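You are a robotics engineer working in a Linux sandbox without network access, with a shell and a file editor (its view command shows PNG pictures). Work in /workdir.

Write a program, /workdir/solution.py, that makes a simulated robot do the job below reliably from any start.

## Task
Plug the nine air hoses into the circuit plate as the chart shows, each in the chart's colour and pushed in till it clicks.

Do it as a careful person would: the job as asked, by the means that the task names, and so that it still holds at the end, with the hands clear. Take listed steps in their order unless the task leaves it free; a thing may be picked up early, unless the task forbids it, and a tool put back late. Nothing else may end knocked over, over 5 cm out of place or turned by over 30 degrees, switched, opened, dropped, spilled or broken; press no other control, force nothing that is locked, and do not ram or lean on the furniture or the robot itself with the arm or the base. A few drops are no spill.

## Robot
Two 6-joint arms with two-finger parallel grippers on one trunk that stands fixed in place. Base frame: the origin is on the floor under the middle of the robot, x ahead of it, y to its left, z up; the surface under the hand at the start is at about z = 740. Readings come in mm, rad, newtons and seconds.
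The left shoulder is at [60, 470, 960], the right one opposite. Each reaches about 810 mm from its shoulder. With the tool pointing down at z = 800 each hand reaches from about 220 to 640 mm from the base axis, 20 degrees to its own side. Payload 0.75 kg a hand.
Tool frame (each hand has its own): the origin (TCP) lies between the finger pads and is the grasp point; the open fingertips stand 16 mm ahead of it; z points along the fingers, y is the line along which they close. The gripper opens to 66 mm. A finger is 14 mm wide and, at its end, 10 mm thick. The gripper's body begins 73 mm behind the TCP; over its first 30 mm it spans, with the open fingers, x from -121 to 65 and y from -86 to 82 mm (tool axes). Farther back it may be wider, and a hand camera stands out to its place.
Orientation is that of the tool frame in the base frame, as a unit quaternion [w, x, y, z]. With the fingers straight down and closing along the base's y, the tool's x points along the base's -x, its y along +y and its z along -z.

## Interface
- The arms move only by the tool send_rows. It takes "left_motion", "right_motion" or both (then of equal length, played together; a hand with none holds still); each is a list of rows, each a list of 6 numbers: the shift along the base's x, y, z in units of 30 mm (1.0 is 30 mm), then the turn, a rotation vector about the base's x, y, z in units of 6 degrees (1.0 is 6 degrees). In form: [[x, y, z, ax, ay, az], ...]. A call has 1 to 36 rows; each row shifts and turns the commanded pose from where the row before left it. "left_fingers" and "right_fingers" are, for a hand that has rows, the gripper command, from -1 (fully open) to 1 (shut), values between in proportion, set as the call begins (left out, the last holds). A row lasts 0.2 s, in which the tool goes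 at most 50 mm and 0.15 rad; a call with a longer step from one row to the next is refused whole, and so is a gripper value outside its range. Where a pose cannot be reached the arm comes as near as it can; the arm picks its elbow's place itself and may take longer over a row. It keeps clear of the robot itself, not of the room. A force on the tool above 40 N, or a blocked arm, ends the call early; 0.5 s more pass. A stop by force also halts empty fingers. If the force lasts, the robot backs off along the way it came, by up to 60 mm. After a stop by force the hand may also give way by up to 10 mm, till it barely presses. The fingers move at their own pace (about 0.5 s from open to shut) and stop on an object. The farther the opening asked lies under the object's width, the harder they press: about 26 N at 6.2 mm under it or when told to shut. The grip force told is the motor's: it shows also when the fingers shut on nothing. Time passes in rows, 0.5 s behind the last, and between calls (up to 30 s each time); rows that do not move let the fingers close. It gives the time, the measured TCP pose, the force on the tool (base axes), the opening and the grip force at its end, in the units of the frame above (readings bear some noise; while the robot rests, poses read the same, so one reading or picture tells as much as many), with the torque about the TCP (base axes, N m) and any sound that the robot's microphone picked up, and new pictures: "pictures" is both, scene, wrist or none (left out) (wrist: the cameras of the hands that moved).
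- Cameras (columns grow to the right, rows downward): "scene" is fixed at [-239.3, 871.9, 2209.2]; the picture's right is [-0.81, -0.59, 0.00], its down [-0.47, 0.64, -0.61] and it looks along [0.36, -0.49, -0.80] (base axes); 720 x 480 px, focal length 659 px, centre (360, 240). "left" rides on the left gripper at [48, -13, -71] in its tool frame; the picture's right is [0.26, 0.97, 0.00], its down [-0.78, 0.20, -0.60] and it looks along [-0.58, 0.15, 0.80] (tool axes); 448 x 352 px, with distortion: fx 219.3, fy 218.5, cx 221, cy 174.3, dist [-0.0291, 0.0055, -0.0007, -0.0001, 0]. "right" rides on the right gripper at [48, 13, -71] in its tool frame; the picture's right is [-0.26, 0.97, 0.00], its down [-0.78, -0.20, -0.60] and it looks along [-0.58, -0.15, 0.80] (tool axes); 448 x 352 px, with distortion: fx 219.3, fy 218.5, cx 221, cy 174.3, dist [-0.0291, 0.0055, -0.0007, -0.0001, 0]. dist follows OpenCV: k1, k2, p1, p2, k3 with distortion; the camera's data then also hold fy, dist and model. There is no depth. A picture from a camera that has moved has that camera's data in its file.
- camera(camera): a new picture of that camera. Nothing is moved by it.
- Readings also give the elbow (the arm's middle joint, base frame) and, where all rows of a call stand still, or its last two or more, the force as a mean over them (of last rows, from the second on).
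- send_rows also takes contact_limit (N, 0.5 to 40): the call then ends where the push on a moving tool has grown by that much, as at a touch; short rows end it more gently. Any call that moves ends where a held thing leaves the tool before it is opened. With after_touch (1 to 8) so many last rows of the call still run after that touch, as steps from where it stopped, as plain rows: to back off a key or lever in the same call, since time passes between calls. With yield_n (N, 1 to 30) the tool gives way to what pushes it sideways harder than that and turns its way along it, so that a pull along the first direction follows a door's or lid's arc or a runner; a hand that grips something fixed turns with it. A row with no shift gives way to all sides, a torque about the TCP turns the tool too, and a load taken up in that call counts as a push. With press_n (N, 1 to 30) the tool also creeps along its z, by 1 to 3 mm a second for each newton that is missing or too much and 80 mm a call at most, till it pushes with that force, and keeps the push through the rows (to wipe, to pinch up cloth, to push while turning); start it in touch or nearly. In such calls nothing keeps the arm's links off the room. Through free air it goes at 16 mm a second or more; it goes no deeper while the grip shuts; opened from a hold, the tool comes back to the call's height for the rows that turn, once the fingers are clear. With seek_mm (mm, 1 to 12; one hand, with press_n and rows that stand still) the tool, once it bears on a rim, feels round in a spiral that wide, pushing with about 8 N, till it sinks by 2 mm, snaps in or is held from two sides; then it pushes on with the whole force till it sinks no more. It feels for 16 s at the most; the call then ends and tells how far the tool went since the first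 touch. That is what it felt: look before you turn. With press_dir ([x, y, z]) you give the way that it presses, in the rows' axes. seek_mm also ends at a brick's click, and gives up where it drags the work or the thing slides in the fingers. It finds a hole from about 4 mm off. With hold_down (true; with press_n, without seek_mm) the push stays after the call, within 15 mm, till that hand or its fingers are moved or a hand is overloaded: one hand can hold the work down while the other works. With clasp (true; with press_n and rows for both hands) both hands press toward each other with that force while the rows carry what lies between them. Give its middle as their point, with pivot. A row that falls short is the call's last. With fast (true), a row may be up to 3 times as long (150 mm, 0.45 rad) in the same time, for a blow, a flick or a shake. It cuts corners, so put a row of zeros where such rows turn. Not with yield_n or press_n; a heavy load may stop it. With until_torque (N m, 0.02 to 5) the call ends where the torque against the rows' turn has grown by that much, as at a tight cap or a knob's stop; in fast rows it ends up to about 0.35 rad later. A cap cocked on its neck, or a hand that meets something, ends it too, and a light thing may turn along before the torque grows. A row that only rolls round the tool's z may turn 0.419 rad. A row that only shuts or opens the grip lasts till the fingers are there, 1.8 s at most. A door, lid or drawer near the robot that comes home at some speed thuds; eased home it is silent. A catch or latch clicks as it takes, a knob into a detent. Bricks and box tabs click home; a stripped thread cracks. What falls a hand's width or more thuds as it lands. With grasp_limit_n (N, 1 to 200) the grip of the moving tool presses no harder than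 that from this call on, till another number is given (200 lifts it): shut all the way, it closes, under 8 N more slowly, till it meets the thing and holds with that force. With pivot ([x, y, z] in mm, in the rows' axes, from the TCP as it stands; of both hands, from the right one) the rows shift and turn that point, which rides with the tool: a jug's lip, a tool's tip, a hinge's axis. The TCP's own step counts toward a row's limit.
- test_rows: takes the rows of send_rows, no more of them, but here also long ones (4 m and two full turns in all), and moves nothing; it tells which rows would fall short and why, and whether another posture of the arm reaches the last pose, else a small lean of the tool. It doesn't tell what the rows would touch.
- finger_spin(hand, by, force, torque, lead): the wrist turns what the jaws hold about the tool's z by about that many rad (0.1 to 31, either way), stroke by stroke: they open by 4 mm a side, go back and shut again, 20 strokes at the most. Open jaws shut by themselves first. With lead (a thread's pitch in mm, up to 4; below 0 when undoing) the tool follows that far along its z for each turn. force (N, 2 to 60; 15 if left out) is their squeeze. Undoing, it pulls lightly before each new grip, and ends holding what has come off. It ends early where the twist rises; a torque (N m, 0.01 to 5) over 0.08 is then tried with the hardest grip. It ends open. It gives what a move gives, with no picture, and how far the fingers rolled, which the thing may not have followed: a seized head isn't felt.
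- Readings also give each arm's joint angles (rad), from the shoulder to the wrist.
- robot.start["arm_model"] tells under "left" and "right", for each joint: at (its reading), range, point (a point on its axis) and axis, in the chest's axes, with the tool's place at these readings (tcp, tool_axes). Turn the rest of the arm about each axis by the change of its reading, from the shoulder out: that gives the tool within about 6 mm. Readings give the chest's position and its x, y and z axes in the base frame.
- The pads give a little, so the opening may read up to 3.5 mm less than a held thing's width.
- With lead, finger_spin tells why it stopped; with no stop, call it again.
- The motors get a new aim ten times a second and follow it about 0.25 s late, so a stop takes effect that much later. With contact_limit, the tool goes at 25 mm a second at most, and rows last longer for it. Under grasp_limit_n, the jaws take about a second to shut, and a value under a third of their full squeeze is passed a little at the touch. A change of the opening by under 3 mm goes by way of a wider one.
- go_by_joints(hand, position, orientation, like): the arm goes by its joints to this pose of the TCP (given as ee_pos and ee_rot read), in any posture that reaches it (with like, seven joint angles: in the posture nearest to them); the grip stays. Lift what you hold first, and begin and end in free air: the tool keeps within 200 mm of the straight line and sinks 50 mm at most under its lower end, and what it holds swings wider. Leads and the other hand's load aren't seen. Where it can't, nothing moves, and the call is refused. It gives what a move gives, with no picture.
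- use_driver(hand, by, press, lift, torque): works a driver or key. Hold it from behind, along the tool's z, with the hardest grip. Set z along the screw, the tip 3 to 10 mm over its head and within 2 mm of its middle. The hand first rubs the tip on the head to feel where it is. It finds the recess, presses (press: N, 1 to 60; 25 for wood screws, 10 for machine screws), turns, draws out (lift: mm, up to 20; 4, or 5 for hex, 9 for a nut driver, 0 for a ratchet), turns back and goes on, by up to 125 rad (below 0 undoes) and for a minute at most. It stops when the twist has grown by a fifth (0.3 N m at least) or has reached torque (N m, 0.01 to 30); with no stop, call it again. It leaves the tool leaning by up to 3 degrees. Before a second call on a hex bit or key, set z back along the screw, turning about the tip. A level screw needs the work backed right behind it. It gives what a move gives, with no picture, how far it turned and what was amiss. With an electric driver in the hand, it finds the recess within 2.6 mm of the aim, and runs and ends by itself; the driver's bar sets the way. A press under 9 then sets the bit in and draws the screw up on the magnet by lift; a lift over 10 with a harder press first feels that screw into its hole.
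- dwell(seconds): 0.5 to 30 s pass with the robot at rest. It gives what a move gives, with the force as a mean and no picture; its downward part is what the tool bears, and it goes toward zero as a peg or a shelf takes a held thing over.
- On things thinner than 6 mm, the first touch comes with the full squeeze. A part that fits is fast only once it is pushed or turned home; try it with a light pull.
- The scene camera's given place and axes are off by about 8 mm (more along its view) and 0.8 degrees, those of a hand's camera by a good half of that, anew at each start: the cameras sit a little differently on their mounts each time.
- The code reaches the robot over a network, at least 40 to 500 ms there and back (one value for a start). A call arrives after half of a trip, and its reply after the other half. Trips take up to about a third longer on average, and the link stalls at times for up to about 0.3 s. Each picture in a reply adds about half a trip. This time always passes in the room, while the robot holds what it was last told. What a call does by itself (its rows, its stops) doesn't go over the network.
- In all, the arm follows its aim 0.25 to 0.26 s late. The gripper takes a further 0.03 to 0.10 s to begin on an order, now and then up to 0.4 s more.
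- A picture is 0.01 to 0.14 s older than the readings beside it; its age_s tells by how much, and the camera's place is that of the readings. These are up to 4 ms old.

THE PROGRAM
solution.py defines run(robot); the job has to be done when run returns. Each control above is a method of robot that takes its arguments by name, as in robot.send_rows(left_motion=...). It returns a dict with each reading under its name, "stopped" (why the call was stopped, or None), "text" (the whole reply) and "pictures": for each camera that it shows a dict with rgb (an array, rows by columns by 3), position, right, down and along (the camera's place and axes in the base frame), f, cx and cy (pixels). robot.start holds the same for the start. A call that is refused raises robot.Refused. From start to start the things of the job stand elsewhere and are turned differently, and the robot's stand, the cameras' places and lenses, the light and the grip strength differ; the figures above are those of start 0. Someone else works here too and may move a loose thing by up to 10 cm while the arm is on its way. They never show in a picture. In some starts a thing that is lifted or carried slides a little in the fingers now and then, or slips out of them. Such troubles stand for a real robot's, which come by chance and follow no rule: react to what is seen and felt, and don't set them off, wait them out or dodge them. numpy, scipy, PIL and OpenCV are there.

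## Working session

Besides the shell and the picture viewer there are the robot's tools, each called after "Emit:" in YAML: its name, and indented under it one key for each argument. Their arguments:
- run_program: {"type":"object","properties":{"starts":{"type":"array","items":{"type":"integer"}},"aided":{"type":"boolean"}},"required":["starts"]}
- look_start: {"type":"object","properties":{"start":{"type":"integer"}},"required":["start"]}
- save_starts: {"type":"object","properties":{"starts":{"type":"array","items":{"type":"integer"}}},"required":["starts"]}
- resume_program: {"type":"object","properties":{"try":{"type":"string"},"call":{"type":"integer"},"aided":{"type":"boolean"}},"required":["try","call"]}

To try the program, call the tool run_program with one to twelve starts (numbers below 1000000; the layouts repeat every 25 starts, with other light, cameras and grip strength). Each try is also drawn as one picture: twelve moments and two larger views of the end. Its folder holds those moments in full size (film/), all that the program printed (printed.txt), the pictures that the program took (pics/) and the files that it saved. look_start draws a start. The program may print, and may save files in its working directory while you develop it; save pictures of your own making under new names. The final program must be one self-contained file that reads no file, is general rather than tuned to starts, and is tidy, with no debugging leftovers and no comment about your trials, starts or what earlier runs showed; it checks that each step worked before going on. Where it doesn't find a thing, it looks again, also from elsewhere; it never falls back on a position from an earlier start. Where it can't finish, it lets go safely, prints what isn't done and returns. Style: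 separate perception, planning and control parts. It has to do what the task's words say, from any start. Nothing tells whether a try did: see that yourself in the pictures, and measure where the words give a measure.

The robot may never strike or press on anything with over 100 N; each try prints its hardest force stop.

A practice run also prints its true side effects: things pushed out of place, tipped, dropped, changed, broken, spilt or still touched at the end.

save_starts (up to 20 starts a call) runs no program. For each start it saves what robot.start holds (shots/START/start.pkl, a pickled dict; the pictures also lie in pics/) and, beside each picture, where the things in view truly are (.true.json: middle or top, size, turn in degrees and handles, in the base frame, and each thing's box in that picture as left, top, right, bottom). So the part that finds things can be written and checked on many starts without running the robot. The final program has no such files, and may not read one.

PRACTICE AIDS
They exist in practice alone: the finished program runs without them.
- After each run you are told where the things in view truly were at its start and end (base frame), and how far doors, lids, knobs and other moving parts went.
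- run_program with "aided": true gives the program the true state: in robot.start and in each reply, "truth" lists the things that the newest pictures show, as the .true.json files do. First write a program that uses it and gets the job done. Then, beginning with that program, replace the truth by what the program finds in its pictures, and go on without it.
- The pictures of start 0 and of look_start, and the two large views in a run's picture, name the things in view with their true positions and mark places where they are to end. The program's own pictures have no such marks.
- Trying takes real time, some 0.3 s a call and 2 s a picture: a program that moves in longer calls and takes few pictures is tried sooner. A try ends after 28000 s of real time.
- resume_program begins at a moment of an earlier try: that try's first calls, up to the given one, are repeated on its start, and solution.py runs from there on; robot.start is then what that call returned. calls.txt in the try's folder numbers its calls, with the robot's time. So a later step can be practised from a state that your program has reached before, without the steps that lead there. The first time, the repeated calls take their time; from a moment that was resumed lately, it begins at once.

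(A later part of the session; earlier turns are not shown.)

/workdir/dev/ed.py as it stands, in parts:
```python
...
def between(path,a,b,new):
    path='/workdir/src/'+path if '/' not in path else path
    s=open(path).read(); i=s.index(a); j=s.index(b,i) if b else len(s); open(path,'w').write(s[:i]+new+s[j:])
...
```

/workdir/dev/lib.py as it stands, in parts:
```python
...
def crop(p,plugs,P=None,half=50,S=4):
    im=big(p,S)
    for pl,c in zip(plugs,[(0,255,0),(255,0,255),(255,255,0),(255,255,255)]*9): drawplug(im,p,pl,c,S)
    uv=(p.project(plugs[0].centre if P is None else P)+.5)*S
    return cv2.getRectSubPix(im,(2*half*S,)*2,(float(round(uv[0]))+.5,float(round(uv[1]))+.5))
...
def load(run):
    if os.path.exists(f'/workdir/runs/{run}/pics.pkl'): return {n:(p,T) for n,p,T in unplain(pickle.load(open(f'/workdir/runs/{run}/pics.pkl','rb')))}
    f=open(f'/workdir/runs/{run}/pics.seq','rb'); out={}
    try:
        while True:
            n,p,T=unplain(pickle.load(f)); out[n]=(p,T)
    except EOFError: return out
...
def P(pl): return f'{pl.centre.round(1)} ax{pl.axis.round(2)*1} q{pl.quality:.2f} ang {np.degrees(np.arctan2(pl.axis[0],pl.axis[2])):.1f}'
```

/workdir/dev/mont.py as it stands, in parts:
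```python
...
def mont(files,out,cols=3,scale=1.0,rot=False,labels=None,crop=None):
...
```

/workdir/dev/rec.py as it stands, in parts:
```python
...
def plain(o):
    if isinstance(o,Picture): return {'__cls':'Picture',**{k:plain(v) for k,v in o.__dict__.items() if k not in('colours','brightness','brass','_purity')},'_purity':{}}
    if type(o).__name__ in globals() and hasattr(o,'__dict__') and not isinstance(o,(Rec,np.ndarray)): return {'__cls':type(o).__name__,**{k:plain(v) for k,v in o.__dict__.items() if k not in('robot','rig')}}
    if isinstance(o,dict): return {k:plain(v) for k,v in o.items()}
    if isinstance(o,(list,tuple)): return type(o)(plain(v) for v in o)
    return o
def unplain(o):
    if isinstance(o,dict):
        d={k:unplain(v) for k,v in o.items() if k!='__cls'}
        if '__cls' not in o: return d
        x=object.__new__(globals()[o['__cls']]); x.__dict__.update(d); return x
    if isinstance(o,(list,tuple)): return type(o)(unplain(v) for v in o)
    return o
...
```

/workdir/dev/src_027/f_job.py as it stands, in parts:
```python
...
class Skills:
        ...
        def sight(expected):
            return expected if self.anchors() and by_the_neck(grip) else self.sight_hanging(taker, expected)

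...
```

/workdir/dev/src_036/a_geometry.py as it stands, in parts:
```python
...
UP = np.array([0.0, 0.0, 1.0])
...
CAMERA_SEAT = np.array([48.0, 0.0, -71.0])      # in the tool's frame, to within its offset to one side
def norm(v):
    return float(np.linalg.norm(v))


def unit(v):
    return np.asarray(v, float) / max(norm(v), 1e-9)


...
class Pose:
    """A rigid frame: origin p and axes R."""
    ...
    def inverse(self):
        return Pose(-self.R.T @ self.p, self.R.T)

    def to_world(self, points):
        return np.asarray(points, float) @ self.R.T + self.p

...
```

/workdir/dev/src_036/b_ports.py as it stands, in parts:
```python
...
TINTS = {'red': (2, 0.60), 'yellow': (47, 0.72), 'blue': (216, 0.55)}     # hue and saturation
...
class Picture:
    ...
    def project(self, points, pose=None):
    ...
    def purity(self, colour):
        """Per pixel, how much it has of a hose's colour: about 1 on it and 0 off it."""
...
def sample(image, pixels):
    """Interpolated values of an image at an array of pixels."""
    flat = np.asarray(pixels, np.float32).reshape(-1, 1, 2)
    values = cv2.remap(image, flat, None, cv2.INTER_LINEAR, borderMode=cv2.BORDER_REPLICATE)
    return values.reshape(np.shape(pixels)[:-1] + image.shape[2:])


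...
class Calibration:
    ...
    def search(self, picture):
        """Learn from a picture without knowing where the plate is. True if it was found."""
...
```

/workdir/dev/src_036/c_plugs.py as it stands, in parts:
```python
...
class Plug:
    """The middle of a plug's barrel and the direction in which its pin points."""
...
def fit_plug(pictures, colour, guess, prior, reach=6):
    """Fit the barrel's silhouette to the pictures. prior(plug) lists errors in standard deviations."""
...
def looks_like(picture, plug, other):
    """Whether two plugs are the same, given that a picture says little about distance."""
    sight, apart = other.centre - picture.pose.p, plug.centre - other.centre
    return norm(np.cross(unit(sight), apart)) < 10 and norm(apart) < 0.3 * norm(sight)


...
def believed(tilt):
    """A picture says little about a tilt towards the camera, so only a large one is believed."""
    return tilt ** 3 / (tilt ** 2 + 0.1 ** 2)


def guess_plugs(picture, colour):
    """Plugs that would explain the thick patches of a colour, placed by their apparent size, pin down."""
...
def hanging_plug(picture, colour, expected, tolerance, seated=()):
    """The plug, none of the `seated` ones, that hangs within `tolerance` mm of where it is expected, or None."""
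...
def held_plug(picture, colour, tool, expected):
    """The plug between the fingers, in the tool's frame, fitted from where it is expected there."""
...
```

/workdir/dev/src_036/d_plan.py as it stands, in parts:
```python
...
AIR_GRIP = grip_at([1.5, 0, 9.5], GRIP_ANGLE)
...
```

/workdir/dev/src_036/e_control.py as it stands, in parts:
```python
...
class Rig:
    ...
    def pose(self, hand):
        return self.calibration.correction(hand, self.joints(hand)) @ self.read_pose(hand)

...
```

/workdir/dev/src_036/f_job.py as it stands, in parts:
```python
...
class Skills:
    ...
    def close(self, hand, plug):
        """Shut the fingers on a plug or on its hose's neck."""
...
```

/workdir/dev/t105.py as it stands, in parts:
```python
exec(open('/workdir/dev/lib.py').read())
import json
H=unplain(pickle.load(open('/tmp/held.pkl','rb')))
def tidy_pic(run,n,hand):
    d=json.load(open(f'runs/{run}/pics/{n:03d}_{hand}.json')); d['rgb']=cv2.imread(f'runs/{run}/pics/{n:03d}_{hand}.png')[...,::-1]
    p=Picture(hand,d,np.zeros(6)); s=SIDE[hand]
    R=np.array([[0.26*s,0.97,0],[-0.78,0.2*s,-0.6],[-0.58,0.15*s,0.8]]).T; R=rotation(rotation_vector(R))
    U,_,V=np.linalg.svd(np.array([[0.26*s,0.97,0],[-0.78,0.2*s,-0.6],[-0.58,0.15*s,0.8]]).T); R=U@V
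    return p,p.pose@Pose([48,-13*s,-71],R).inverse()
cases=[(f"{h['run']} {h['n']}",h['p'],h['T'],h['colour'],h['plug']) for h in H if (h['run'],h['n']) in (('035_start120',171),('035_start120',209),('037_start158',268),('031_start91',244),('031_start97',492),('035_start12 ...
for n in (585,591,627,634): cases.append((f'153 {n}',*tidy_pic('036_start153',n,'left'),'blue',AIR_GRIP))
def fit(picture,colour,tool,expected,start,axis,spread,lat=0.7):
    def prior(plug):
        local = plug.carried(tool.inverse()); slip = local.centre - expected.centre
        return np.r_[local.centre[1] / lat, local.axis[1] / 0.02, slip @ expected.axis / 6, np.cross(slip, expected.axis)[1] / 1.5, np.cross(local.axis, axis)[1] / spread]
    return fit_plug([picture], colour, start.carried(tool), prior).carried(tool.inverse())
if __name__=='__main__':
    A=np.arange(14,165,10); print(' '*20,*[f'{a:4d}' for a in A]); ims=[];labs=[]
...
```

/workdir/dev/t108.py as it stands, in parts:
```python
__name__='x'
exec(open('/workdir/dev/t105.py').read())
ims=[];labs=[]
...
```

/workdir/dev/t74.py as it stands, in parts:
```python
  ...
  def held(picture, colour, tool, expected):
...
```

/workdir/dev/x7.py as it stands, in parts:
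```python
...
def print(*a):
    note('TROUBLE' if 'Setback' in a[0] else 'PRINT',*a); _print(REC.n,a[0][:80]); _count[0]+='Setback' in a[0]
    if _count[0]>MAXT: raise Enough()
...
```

View /workdir/v/m.png

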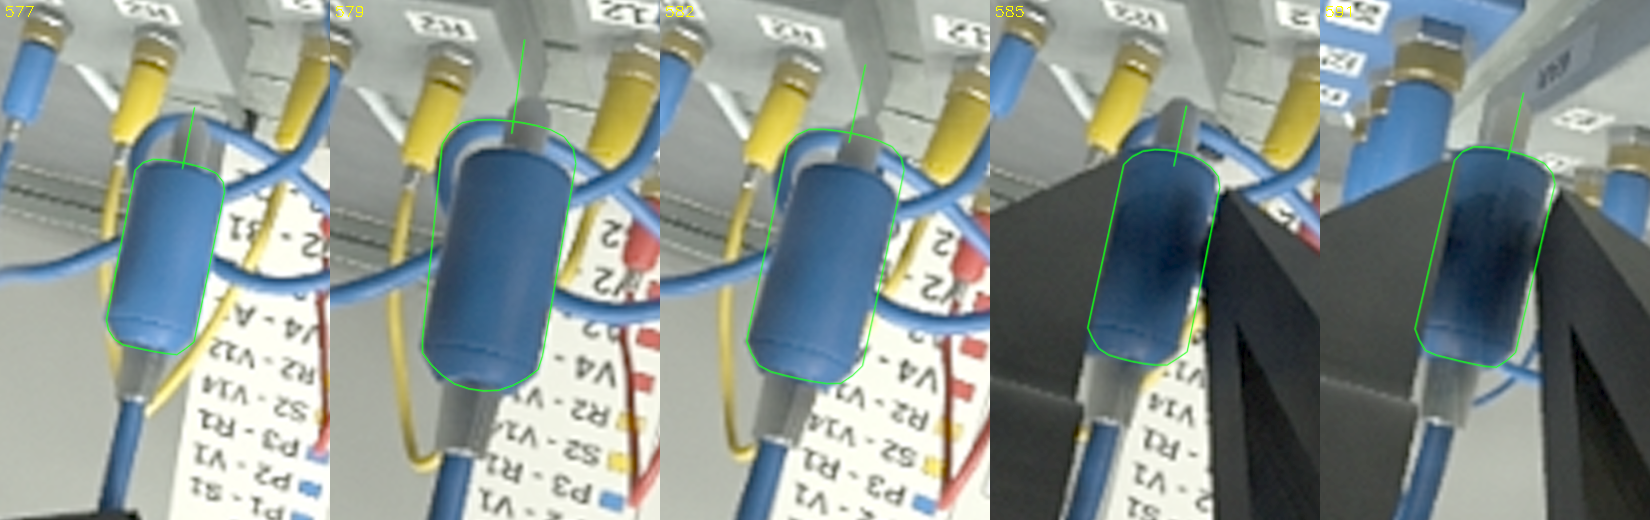

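```bash
cd /workdir && export OMP_NUM_THREADS=1; cat > dev/t109.py <<'E'
exec(open('/workdir/dev/lib.py').read())
import re
# all closings on a barrel, and all hanging sightings before them
def parse(s):
    c=[float(x) for x in re.search(r'\[([^\]]*)\]',s)[1].split()]; a=[float(x) for x in re.search(r'ax\[([^\]]*)\]',s)[1].split()]
    return Plug(c,a,float(re.search(r' q([\d.]+)',s)[1]))
out=[]
for f in sorted(sum((glob.glob(f'runs/{b}_*/log.txt') for b in ('023','027','031','034','035','037')),[])):
    run=f.split('/')[1]
    if not (os.path.exists(f'runs/{run}/pics.seq') or os.path.exists(f'runs/{run}/pics.pkl')): continue
    Pc=load(run); n=0; colour=None; hang=[]; ctx=None; seated=0
    for l in open(f):
        m=re.match(r'(\d+) ',l)
        if m: n=int(m[1])
        if '>> begin' in l: colour=l.split()[3]; seated=0
        if 'SEATED' in l: seated=1
        if re.search('>> (pick|hand_over|retrieve)',l): ctx=l.split()[2]; hang=[]
        if '# hanging [' in l and n in Pc: hang.append((n,Pc[n][0],Pc[n][1],parse(l)))
        if '# expected' in l and n in Pc and colour:
            e,g=parse(l.split('got')[0]),parse(l.split('got')[1])
            if e.centre[0]<20: p,T=Pc[n]; out.append(dict(run=run,n=n,colour=colour,e=e,g=g,p=p,T=T[p.hand],Ts=T,ctx=ctx,hang=hang,anch=seated))
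pickle.dump(plain(out),open('/tmp/close.pkl','wb')); print(len(out))
E
python3 dev/t109.py; ls -la /tmp/close.pkl; free -g | head -2
cat > dev/t110.py <<'E'
exec(open('/workdir/dev/lib.py').read())
import json
src=open('dev/t105.py').read(); exec(src[src.index('def tidy_pic'):src.index('cases=')]); exec(src[src.index('def fit('):src.index('if __name__')])
def both(p,c,T,e,d=11):
    a=held_plug(p,c,T,e)
    b=held_plug(p,c,T,Plug(e.centre+d*unit(e.centre-CAMERA_SEAT),e.axis)) if a.quality<.65 else None
    return a,b
ys=[]
for f in sorted(glob.glob('runs/036_start153/pics/*_left.png')):
    n=int(os.path.basename(f).split('_')[0])
    if n<570:
        p,T=tidy_pic('036_start153',n,'left')
        for c in TINTS:
            if sample(p.purity(c),p.project(T.to_world(AIR_GRIP.centre))[None])[0]>.5:
                g=fit(p,c,T,AIR_GRIP,AIR_GRIP,AIR_GRIP.axis,.008,3); print(n,c,P(g)) if g.quality>.7 else 0
for y in (2,3,4):
  for n in (585,591):
    p,T=tidy_pic('036_start153',n,'left'); T=T@Pose([0,y,0],np.eye(3)); a,b=both(p,'blue',T,AIR_GRIP); print(y,n,P(a),'|',b and P(b))
for r in unplain(pickle.load(open('/tmp/close.pkl','rb'))):
    if r['g'].quality<.66:
        a,b=both(r['p'],r['colour'],r['T'],r['e'])
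        if b and (b.quality>a.quality+.03 or a.quality<.45): print(r['run'],r['n'],r['ctx'],r['colour'],P(a),'|',P(b))
for r in unplain(pickle.load(open('/tmp/held.pkl','rb'))):
    if r['plug'].quality<.66 and r['plug'].centre[0]<20:
        a,b=both(r['p'],r['colour'],r['T'],r['plug'])
        if b and (b.quality>a.quality+.03 or a.quality<.45): print('H',r['run'],r['n'],r['res'],r['att'],r['colour'],P(a),'|',P(b))
E
python3 dev/t110.py | cut -c1-220
```

```text
814
-rw-r--r-- 1 agent agent 1074709343 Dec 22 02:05 /tmp/close.pkl
               total        used        free      shared  buff/cache   available
Mem:               3           0           2           0           1           3
55 red [-4.6  4.1 16.6] ax[ 0.81 -0.01  0.59] q1.00 ang 54.1
59 red [-5.2  5.1 15.8] ax[0.81 0.   0.59] q0.96 ang 54.1
66 red [-5.4  5.1 16.2] ax[0.81 0.   0.59] q0.92 ang 54.1
120 red [-1.9  5.9 12.4] ax[ 0.81 -0.    0.59] q0.98 ang 54.1
125 red [-2.7  5.1 16.7] ax[ 0.81 -0.02  0.59] q0.90 ang 54.2
147 red [-2.3  5.2 16.4] ax[ 0.81 -0.01  0.59] q0.96 ang 54.1
182 red [-1.9  1.9 13.6] ax[ 0.81 -0.02  0.59] q1.00 ang 53.9
187 red [-7.2  5.4 14.3] ax[0.81 0.01 0.59] q0.90 ang 54.2
201 red [-5.7  2.4 15.7] ax[ 0.81 -0.    0.59] q0.96 ang 54.1
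204 red [-3.2  5.2 15.5] ax[ 0.81 -0.    0.59] q0.96 ang 54.1
224 red [-3.1  5.2 15.4] ax[ 0.81 -0.01  0.59] q0.94 ang 54.1
259 red [-5.   4.2 13.7] ax[ 0.81 -0.01  0.59] q1.00 ang 54.1
263 red [-4.1  5.2 16.8] ax[ 0.81 -0.01  0.59] q0.96 ang 54.2
269 red [-4.4  5.4 17.1] ax[ 0.81 -0.01  0.59] q0.98 ang 54.1
305 yellow [-12.2   3.7  25. ] ax[0.81 0.   0.59] q0.96 ang 54.0
309 yellow [-4.9  5.3 18.4] ax[ 0.81 -0.02  0.59] q0.79 ang 54.0
343 yellow [-4.9  5.3 18.6] ax[ 0.81 -0.01  0.59] q0.79 ang 54.1
360 blue [-10.4   3.9  24.4] ax[0.81 0.   0.59] q0.77 ang 54.0
366 blue [-4.4  5.1 18.3] ax[ 0.81 -0.01  0.59] q0.79 ang 54.2
391 blue [-4.6  5.2 18.4] ax[ 0.81 -0.02  0.59] q0.79 ang 54.1
422 blue [-10.9   4.1  25.4] ax[0.81 0.   0.59] q0.88 ang 54.0
428 blue [-6.1  5.  18.9] ax[ 0.81 -0.02  0.59] q0.73 ang 54.2
480 yellow [-10.4   5.3  26.6] ax[0.81 0.   0.59] q0.90 ang 54.0
486 yellow [-4.8  5.5 18.7] ax[ 0.81 -0.02  0.59] q0.71 ang 53.9
505 yellow [-5.1  5.3 18.9] ax[ 0.81 -0.01  0.59] q0.83 ang 54.2
537 blue [-9.7  6.2 27.3] ax[0.81 0.   0.59] q0.90 ang 53.9
541 blue [-5.2  5.2 18. ] ax[ 0.81 -0.01  0.59] q0.85 ang 54.1
557 blue [-5.3  5.4 18.1] ax[ 0.81 -0.01  0.59] q0.71 ang 54.0
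2 585 [-2.5  1.2 14.9] ax[0.81 0.05 0.58] q0.33 ang 54.2 | [-10.9   3.7  24.8] ax[0.81 0.03 0.59] q0.50 ang 54.0
2 591 [-10.    3.2  23.2] ax[0.81 0.03 0.59] q0.48 ang 54.0 | [-10.8   3.5  24.6] ax[0.81 0.03 0.59] q0.54 ang 54.0
3 585 [-1.9  1.8 13.9] ax[ 0.81 -0.02  0.59] q0.40 ang 54.0 | [-11.1   2.8  25.3] ax[0.81 0.03 0.59] q0.46 ang 54.0
3 591 [ 1.   1.6 10. ] ax[0.81 0.   0.59] q0.35 ang 53.9 | [-10.9   2.6  24.8] ax[0.81 0.03 0.59] q0.54 ang 54.0
4 585 [-1.3  0.9 12.8] ax[ 0.81 -0.01  0.59] q0.46 ang 53.9 | [-7.7  0.7 21.4] ax[0.81 0.02 0.58] q0.35 ang 54.2
4 591 [-5.   1.3 12.6] ax[ 0.81 -0.01  0.59] q0.44 ang 54.1 | [-11.    1.7  25. ] ax[0.81 0.02 0.59] q0.52 ang 54.1
027_start87 48 hand_over red [-1.4  0.6 10.8] ax[0.8 0.  0.6] q0.54 ang 53.4 | [-3.   1.9 14.7] ax[ 0.8  -0.03  0.6 ] q0.58 ang 53.2
027_start87 303 pick blue [-6.2  2.7 20.1] ax[ 0.81 -0.04  0.59] q0.56 ang 53.9 | [-5.4  2.9 22. ] ax[ 0.81 -0.05  0.59] q0.71 ang 53.8
027_start87 434 pick yellow [-1.5  1.1 13.7] ax[ 0.84 -0.01  0.54] q0.60 ang 57.3 | [-3.   2.  17.3] ax[ 0.83 -0.03  0.56] q0.69 ang 55.6
027_start87 489 pick blue [-1.8  1.1 14.5] ax[ 0.75 -0.01  0.66] q0.60 ang 48.7 | [-3.6  2.3 19.1] ax[ 0.78 -0.03  0.63] q0.71 ang 50.9
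031_start85 346 hand_over yellow [ 0.8 -1.   8.4] ax[0.8  0.02 0.6 ] q0.65 ang 53.1 | [ 0.5 -1.1  8.9] ax[0.81 0.03 0.59] q0.69 ang 53.7
031_start89 286 hand_over yellow [-0.8  1.   9.1] ax[0.81 0.01 0.59] q0.65 ang 54.0 | [-1.5  0.8 10.2] ax[0.81 0.01 0.58] q0.71 ang 54.3
031_start94 267 hand_over yellow [ 0.3 -0.8 11.7] ax[0.93 0.03 0.36] q0.65 ang 69.1 | [ 0.  -0.9 12.2] ax[0.92 0.03 0.38] q0.69 ang 67.6
031_start94 284 hand_over yellow [-0.4 -0.8 13.3] ax[0.94 0.01 0.35] q0.56 ang 69.4 | [-0.8 -1.  14.1] ax[0.92 0.01 0.39] q0.62 ang 67.1
031_start94 408 hand_over blue [ 2.3 -0.4 10.3] ax[0.83 0.02 0.55] q0.58 ang 56.6 | [ 1.7 -0.7 12. ] ax[0.82 0.01 0.57] q0.62 ang 55.4
031_start95 354 hand_over yellow [5.7 0.3 9.4] ax[ 0.81 -0.07  0.59] q0.48 ang 54.0 | [-2.7 -0.6 12.5] ax[0.93 0.   0.36] q0.58 ang 68.9
031_start95 617 hand_over blue [ 1.1 -0.2  9.1] ax[0.83 0.03 0.56] q0.60 ang 56.2 | [ 0.7 -0.3  9.8] ax[0.84 0.04 0.55] q0.65 ang 56.8
035_start120 345 hand_over red [0.3 0.2 6.1] ax[ 0.8  -0.03  0.6 ] q0.42 ang 52.8 | [-5.4 -0.2 20.2] ax[ 0.79 -0.05  0.61] q0.35 ang 52.5
H 031_start85 351 ok 1 yellow [ 0.7 -0.7  8. ] ax[ 0.79 -0.    0.62] q0.56 ang 51.9 | [-0.3 -0.3 10.2] ax[ 0.79 -0.06  0.61] q0.62 ang 52.2
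H 031_start91 244 ? 3 red [ 0.6  0.4 10.8] ax[ 0.9  -0.    0.44] q0.60 ang 63.9 | [-0.1  0.3 11.8] ax[0.89 0.   0.46] q0.67 ang 62.8
H 031_start91 497 ok 1 blue [ 1.7  0.3 13.8] ax[0.82 0.01 0.57] q0.62 ang 55.0 | [ 0.9  0.6 15.2] ax[0.82 0.01 0.57] q0.69 ang 55.1
H 031_start96 324 ok 1 yellow [ 0.7 -0.3 10.6] ax[0.84 0.01 0.55] q0.60 ang 56.9 | [ 0.3 -0.4 11.3] ax[ 0.84 -0.    0.54] q0.65 ang 57.0
H 031_start96 569 ok 2 blue [-0.4 -1.1 12.2] ax[0.83 0.01 0.55] q0.60 ang 56.6 | [-0.9 -1.1 13.1] ax[0.84 0.01 0.54] q0.69 ang 57.1
H 031_start96 604 ok 2 blue [ 0.5 -0.9 10.4] ax[0.82 0.   0.57] q0.58 ang 55.4 | [ 0.2 -0.8 10.8] ax[ 0.82 -0.01  0.57] q0.65 ang 55.6
H 031_start97 626 the plug does not click i 3 yellow [3.8 1.3 1.6] ax[ 0.9  -0.01  0.44] q0.56 ang 63.8 | [-1.3  0.6  7.7] ax[0.87 0.03 0.49] q0.60 ang 60.8
H 031_start99 426 ok 1 blue [ 2.7 -0.3 11.4] ax[0.81 0.01 0.59] q0.56 ang 53.9 | [ 1.9 -0.5 13.5] ax[0.82 0.   0.58] q0.60 ang 54.8
H 034_start101 409 ok 1 blue [ 0.4  0.4 13.4] ax[ 0.82 -0.03  0.57] q0.50 ang 55.3 | [-0.7  0.7 15.5] ax[ 0.83 -0.02  0.56] q0.58 ang 55.7
H 034_start104 69 ok 1 red [-1.4  0.2 13.7] ax[0.82 0.   0.58] q0.54 ang 54.7 | [-2.1  0.2 15. ] ax[0.82 0.   0.57] q0.71 ang 55.3
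H 034_start106 64 ok 1 red [-1.5 -0.1 14. ] ax[0.82 0.01 0.57] q0.65 ang 55.1 | [-1.8 -0.3 14.6] ax[0.82 0.01 0.57] q0.71 ang 55.0
H 034_start106 162 ok 1 red [-1.1 -0.  14.4] ax[0.81 0.02 0.58] q0.58 ang 54.5 | [-1.5 -0.2 15.1] ax[0.81 0.02 0.58] q0.62 ang 54.5
H 034_start107 304 ok 2 yellow [ 2.5  0.1 10.9] ax[0.84 0.   0.54] q0.65 ang 57.6 | [ 2.3  0.1 11.3] ax[0.84 0.   0.54] q0.69 ang 57.6
H 035_start120 209 ? 3 red [0.8 1.  9. ] ax[ 0.94 -0.02  0.35] q0.40 ang 69.3 | [-3.3  0.3 14.4] ax[ 0.94 -0.03  0.35] q0.44 ang 69.3
H 035_start120 235 the plug does not click i 3 red [ 0.5  0.7 10. ] ax[ 0.94 -0.03  0.35] q0.33 ang 69.6 | [-3.7  0.  15.3] ax[ 0.94 -0.04  0.35] q0.50 ang 69.5
H 035_start134 559 ok 1 red [-0.7  0.7 11.9] ax[0.83 0.01 0.55] q0.58 ang 56.4 | [-1.2  0.6 12.8] ax[0.83 0.01 0.56] q0.65 ang 56.2
H 037_start158 268 ? 3 red [-0.8  0.  12.3] ax[0.81 0.02 0.59] q0.50 ang 54.0 | [-2.4 -0.1 15.6] ax[0.81 0.   0.58] q0.54 ang 54.3
```

```bash
cd /workdir && export OMP_NUM_THREADS=1; cat > dev/t111.py <<'E'
exec(open('/workdir/dev/lib.py').read())
import json
src=open('dev/t105.py').read(); exec(src[src.index('def tidy_pic'):src.index('cases=')]); exec(src[src.index('def fit('):src.index('if __name__')])
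S=Pose([-5,5.2,6.3],np.eye(3))
for n in (557,585,591,627,630,634,637,648,651,667,670,673):
    p,T=tidy_pic('036_start153',n,'left'); T=T@S; e=AIR_GRIP
    print(n,P(held_plug(p,'blue',T,e)),*['|'+P(held_plug(p,'blue',T,Plug(e.centre+d*unit(e.centre-CAMERA_SEAT),e.axis))) for d in (7,13)])
prev=None
for n in (572,574,577,579,582):
    p,T=tidy_pic('036_start153',n,'left'); p.pose=T@S.inverse()@T.inverse()@p.pose
    for g in ([prev] if prev else [])+[g for g in guess_plugs(p,'blue') if norm(g.centre-[250,-118,880])<60]:
        f=fit_plug([p],'blue',g,lambda pl: pl.axis[:2]/0.15); print(n,'prev' if g is prev else 'blob',g.centre.round(),P(f))
    prev=hanging_plug(p,'blue',prev or Plug([250,-118,880],-UP),40); print(n,'=>',prev and P(prev))
E
python3 dev/t111.py | cut -c1-220
```

```text
557 [-0.8  0.3 12.6] ax[ 0.81 -0.    0.59] q0.71 ang 54.2 |[-1.3  0.5 13.5] ax[ 0.81 -0.    0.58] q0.69 ang 54.5 |[-1.7  0.6 14.4] ax[0.82 0.   0.58] q0.67 ang 54.6
585 [ 1.9 -0.1  9.9] ax[ 0.81 -0.03  0.59] q0.35 ang 54.2 |[-7.   1.2 20.5] ax[0.81 0.02 0.59] q0.48 ang 54.1 |[-8.4  1.8 22.3] ax[0.81 0.02 0.59] q0.56 ang 54.1
591 [-2.4  0.8 11.1] ax[ 0.81 -0.02  0.59] q0.48 ang 53.8 |[-6.2  1.8 21.8] ax[ 0.81 -0.01  0.59] q0.44 ang 54.0 |[-7.9  1.7 22.3] ax[0.81 0.01 0.59] q0.50 ang 54.1
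627 [ 0.4  0.5 11.6] ax[0.81 0.02 0.59] q0.38 ang 54.0 |[-2.9  0.9 14.7] ax[0.81 0.   0.59] q0.35 ang 54.0 |[-8.9  1.6 16. ] ax[0.81 0.01 0.59] q0.42 ang 53.9
630 [-5.9  0.5  8.3] ax[0.81 0.01 0.59] q0.46 ang 53.9 |[-1.   1.  15.8] ax[0.81 0.01 0.59] q0.40 ang 53.9 |[-3.   1.4 18.4] ax[0.81 0.01 0.59] q0.42 ang 53.9
634 [-5.6  0.4  7.6] ax[ 0.77 -0.01  0.63] q0.56 ang 50.6 |[-7.9  0.8 10.5] ax[ 0.8  -0.02  0.59] q0.62 ang 53.5 |[-9.4  1.1 12.4] ax[ 0.81 -0.01  0.59] q0.67 ang 54.0
637 [-5.6  0.4  7.8] ax[ 0.79 -0.01  0.62] q0.56 ang 51.9 |[-8.4  0.9 11.1] ax[ 0.81 -0.01  0.59] q0.69 ang 53.7 |[-9.6  1.1 12.5] ax[ 0.81 -0.01  0.59] q0.67 ang 54.0
648 [-5.1  0.3  6.9] ax[ 0.81 -0.01  0.59] q0.58 ang 53.9 |[-8.3  0.8 10.4] ax[ 0.81 -0.02  0.59] q0.58 ang 53.8 |[-9.7  1.1 12.3] ax[ 0.81 -0.01  0.59] q0.67 ang 54.0
651 [-1.5  0.5 11.6] ax[ 0.81 -0.01  0.59] q0.40 ang 54.1 |[-4.9  1.1 15.7] ax[ 0.81 -0.    0.59] q0.46 ang 54.1 |[-8.6  1.9 19.9] ax[0.81 0.02 0.59] q0.50 ang 54.1
667 [-0.9  0.4 10.8] ax[ 0.81 -0.01  0.59] q0.35 ang 54.1 |[-5.   1.2 15.7] ax[ 0.81 -0.    0.59] q0.48 ang 54.1 |[-8.6  1.9 19.9] ax[0.81 0.02 0.59] q0.48 ang 54.1
670 [ 0.8  0.3 10.2] ax[0.81 0.01 0.59] q0.35 ang 54.0 |[-2.4  1.  15.4] ax[0.81 0.01 0.59] q0.33 ang 54.0 |[-4.8  1.5 18.6] ax[0.81 0.02 0.59] q0.35 ang 54.0
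673 [-0.3  0.7 14.9] ax[0.81 0.02 0.59] q0.40 ang 54.0 |[-1.6  1.1 16.4] ax[0.81 0.02 0.59] q0.40 ang 54.0 |[-4.6  1.7 20.5] ax[0.81 0.02 0.59] q0.35 ang 54.0
572 blob [ 221. -108.  886.] [ 214.5 -106.8  889.4] ax[ 0.54 -0.32 -0.78] q0.67 ang 145.2
572 => [ 215.3 -107.1  889.1] ax[ 0.53 -0.32 -0.79] q0.69 ang 146.3
574 prev [ 215. -107.  889.] [ 240.1 -116.7  894.8] ax[ 0.08  0.04 -1.  ] q0.25 ang 175.2
574 blob [ 248. -119.  881.] [ 241.9 -117.7  879.1] ax[-0.03 -0.16 -0.99] q0.98 ang -178.3
574 => [ 244.9 -118.6  880.1] ax[-0.04 -0.15 -0.99] q0.94 ang -177.7
577 prev [ 245. -119.  880.] [ 242.5 -117.6  879. ] ax[-0.1  -0.13 -0.99] q0.83 ang -174.3
577 blob [ 242. -117.  878.] [ 242.4 -117.5  879. ] ax[-0.11 -0.13 -0.98] q0.85 ang -173.4
577 => [ 242.8 -117.6  878.9] ax[-0.07 -0.14 -0.99] q0.85 ang -175.8
579 prev [ 243. -118.  879.] [ 243.  -118.2  878.9] ax[-0.13 -0.12 -0.98] q0.81 ang -172.7
579 blob [ 241. -118.  879.] [ 234.5 -117.1  879.2] ax[-0.22 -0.17 -0.96] q0.58 ang -167.3
579 => [ 243.4 -118.3  878.8] ax[-0.08 -0.13 -0.99] q0.77 ang -175.3
582 prev [ 243. -118.  879.] [ 242.  -117.8  878.9] ax[-0.16 -0.11 -0.98] q0.79 ang -170.7
582 blob [ 240. -118.  879.] [ 231.5 -116.2  879.2] ax[-0.23 -0.17 -0.96] q0.50 ang -166.3
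582 => [ 242.5 -118.   878.7] ax[-0.12 -0.11 -0.99] q0.79 ang -173.3
```

```bash
cd /workdir && export OMP_NUM_THREADS=1; cat > dev/t112.py <<'E'
exec(open('/workdir/dev/lib.py').read())
R=unplain(pickle.load(open('/tmp/close.pkl','rb'))); out=[]; ims=[]; labs=[]; cnt=0
def refit(picture,colour,guess):
    ahead=unit((guess.centre - picture.pose.p) * [1, 1, 0])
    free = fit_plug([picture], colour, guess, lambda plug: plug.axis[:2] / 0.15)
    tilt = believed(free.axis @ ahead)
    start = Plug(free.centre, free.axis + (tilt - free.axis @ ahead) * ahead)
    return fit_plug([picture], colour, start, lambda plug: (plug.axis[None] @ ahead - tilt) / 0.01, 3)
for r in R:
    for n,p,T,pl in r['hang'][-2:]:
        cnt+=1
        if pl.quality<.8:
            b=refit(p,r['colour'],Plug(pl.centre+.13*(pl.centre-p.pose.p),pl.axis))
            d=norm(b.centre-pl.centre)
            if d>3 and b.quality>pl.quality-.03:
                print(r['run'],n,r['colour'],P(pl),'|',P(b),round(d,1)); ims.append(crop(p,[pl,b],half=36,S=3)); labs.append(r['run'][1:3]+r['run'][9:]+f' {n}')
        p.__dict__.pop('colours',None); p._purity={}
print(cnt); mont(ims[:24],'v/m.png',6,1,labels=labs)
E
python3 dev/t112.py | cut -c1-220
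```

```text
874Traceback (most recent call last):
  File "/workdir/dev/t112.py", line 18, in <module>
    print(cnt); mont(ims[:24],'v/m.png',6,1,labels=labs)
                ~~~~^^^^^^^^^^^^^^^^^^^^^^^^^^^^^^^^^^^^
  File "/workdir/dev/mont.py", line 11, in mont
    h=max(i.shape[0] for i in ims); w=max(i.shape[1] for i in ims)
ValueError: max() iterable argument is empty
```

View /workdir/v/m.png

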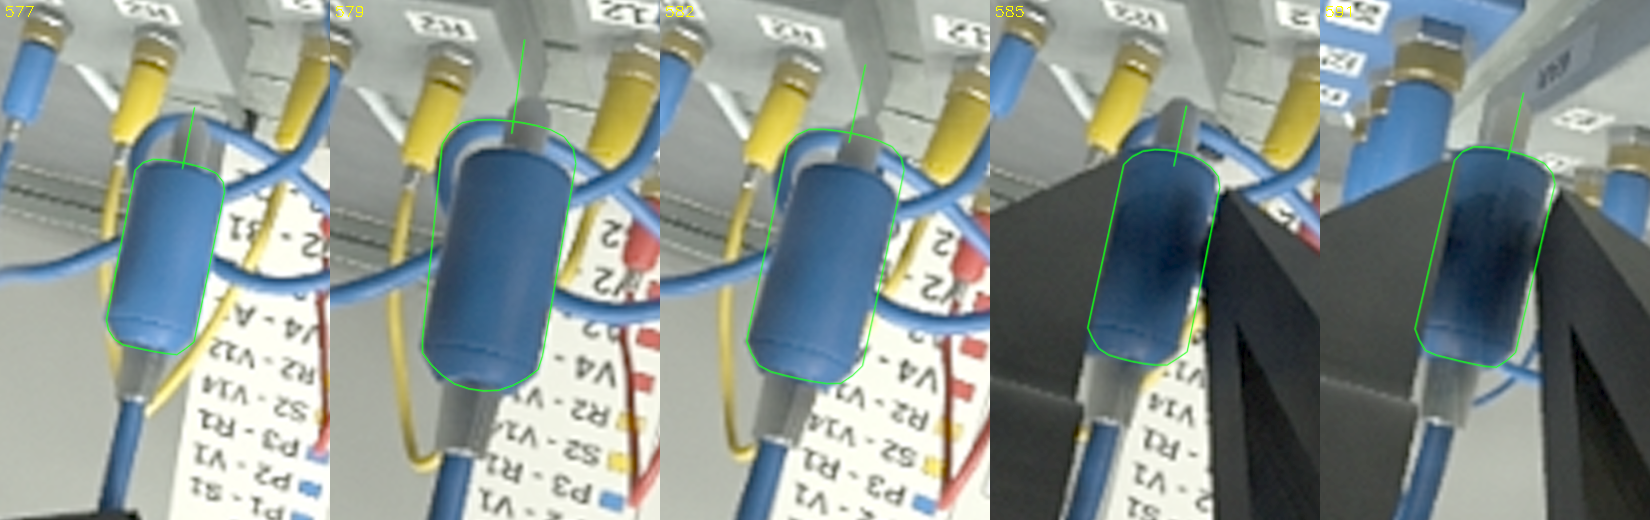

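```bash
cd /workdir && export OMP_NUM_THREADS=1; cat dev/ed.py; python3 - <<'E'
exec(open('/workdir/dev/ed.py').read())
between(C,'def hanging_plug(','def held_plug(','''def farther(plug, eye):
    """The same plug somewhat farther along the line of sight."""
    return Plug(plug.centre + 0.13 * (plug.centre - eye), plug.axis)


def hanging_plug(picture, colour, expected, tolerance, seated=()):
    """The plug, none of the `seated` ones, that hangs within `tolerance` mm of where it is expected, or None."""
    def fit(guess):
        free = fit_plug([picture], colour, guess, lambda plug: plug.axis[:2] / 0.15)
        tilt = believed(free.axis @ ahead)
        start = Plug(free.centre, free.axis + (tilt - free.axis @ ahead) * ahead)
        return fit_plug([picture], colour, start, lambda plug: (plug.axis[None] @ ahead - tilt) / 0.01, 3)

    ahead = unit((expected.centre - picture.pose.p) * [1, 1, 0])
    plugs = [fit(guess) for guess in [expected] + guess_plugs(picture, colour)
             if norm(guess.centre - expected.centre) < tolerance + 30]
    plugs += [fit(farther(plug, picture.pose.p))        # a hose behind a barrel makes it seem larger
              for plug in plugs if 0.45 < plug.quality < 0.75]
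    return max((plug for plug in plugs if plug.quality > 0.5 and norm(plug.centre - expected.centre) < tolerance
                and not any(looks_like(picture, plug, other) for other in seated)),
               key=lambda plug: plug.quality - norm(plug.centre - expected.centre) / 100, default=None)


''')
E
grep -n "def held_plug" -B3 -A3 src/c_plugs.py
```

```text
def sub(path,old,new,count=1):
    path='/workdir/src/'+path if '/' not in path else path
    s=open(path).read(); assert old in s,(path,old); open(path,'w').write(s.replace(old,new) if count==0 else s.replace(old,new,count))
def between(path,a,b,new):
    path='/workdir/src/'+path if '/' not in path else path
    s=open(path).read(); i=s.index(a); j=s.index(b,i) if b else len(s); open(path,'w').write(s[:i]+new+s[j:])
C,D_,E_,F='c_plugs.py','d_plan.py','e_control.py','f_job.py'
314-               key=lambda plug: plug.quality - norm(plug.centre - expected.centre) / 100, default=None)
315-
316-
317:def held_plug(picture, colour, tool, expected):
318-    """The plug between the fingers, in the tool's frame, fitted from where it is expected there."""
319-    def fit(start, axis, spread):
320-        def prior(plug):
```

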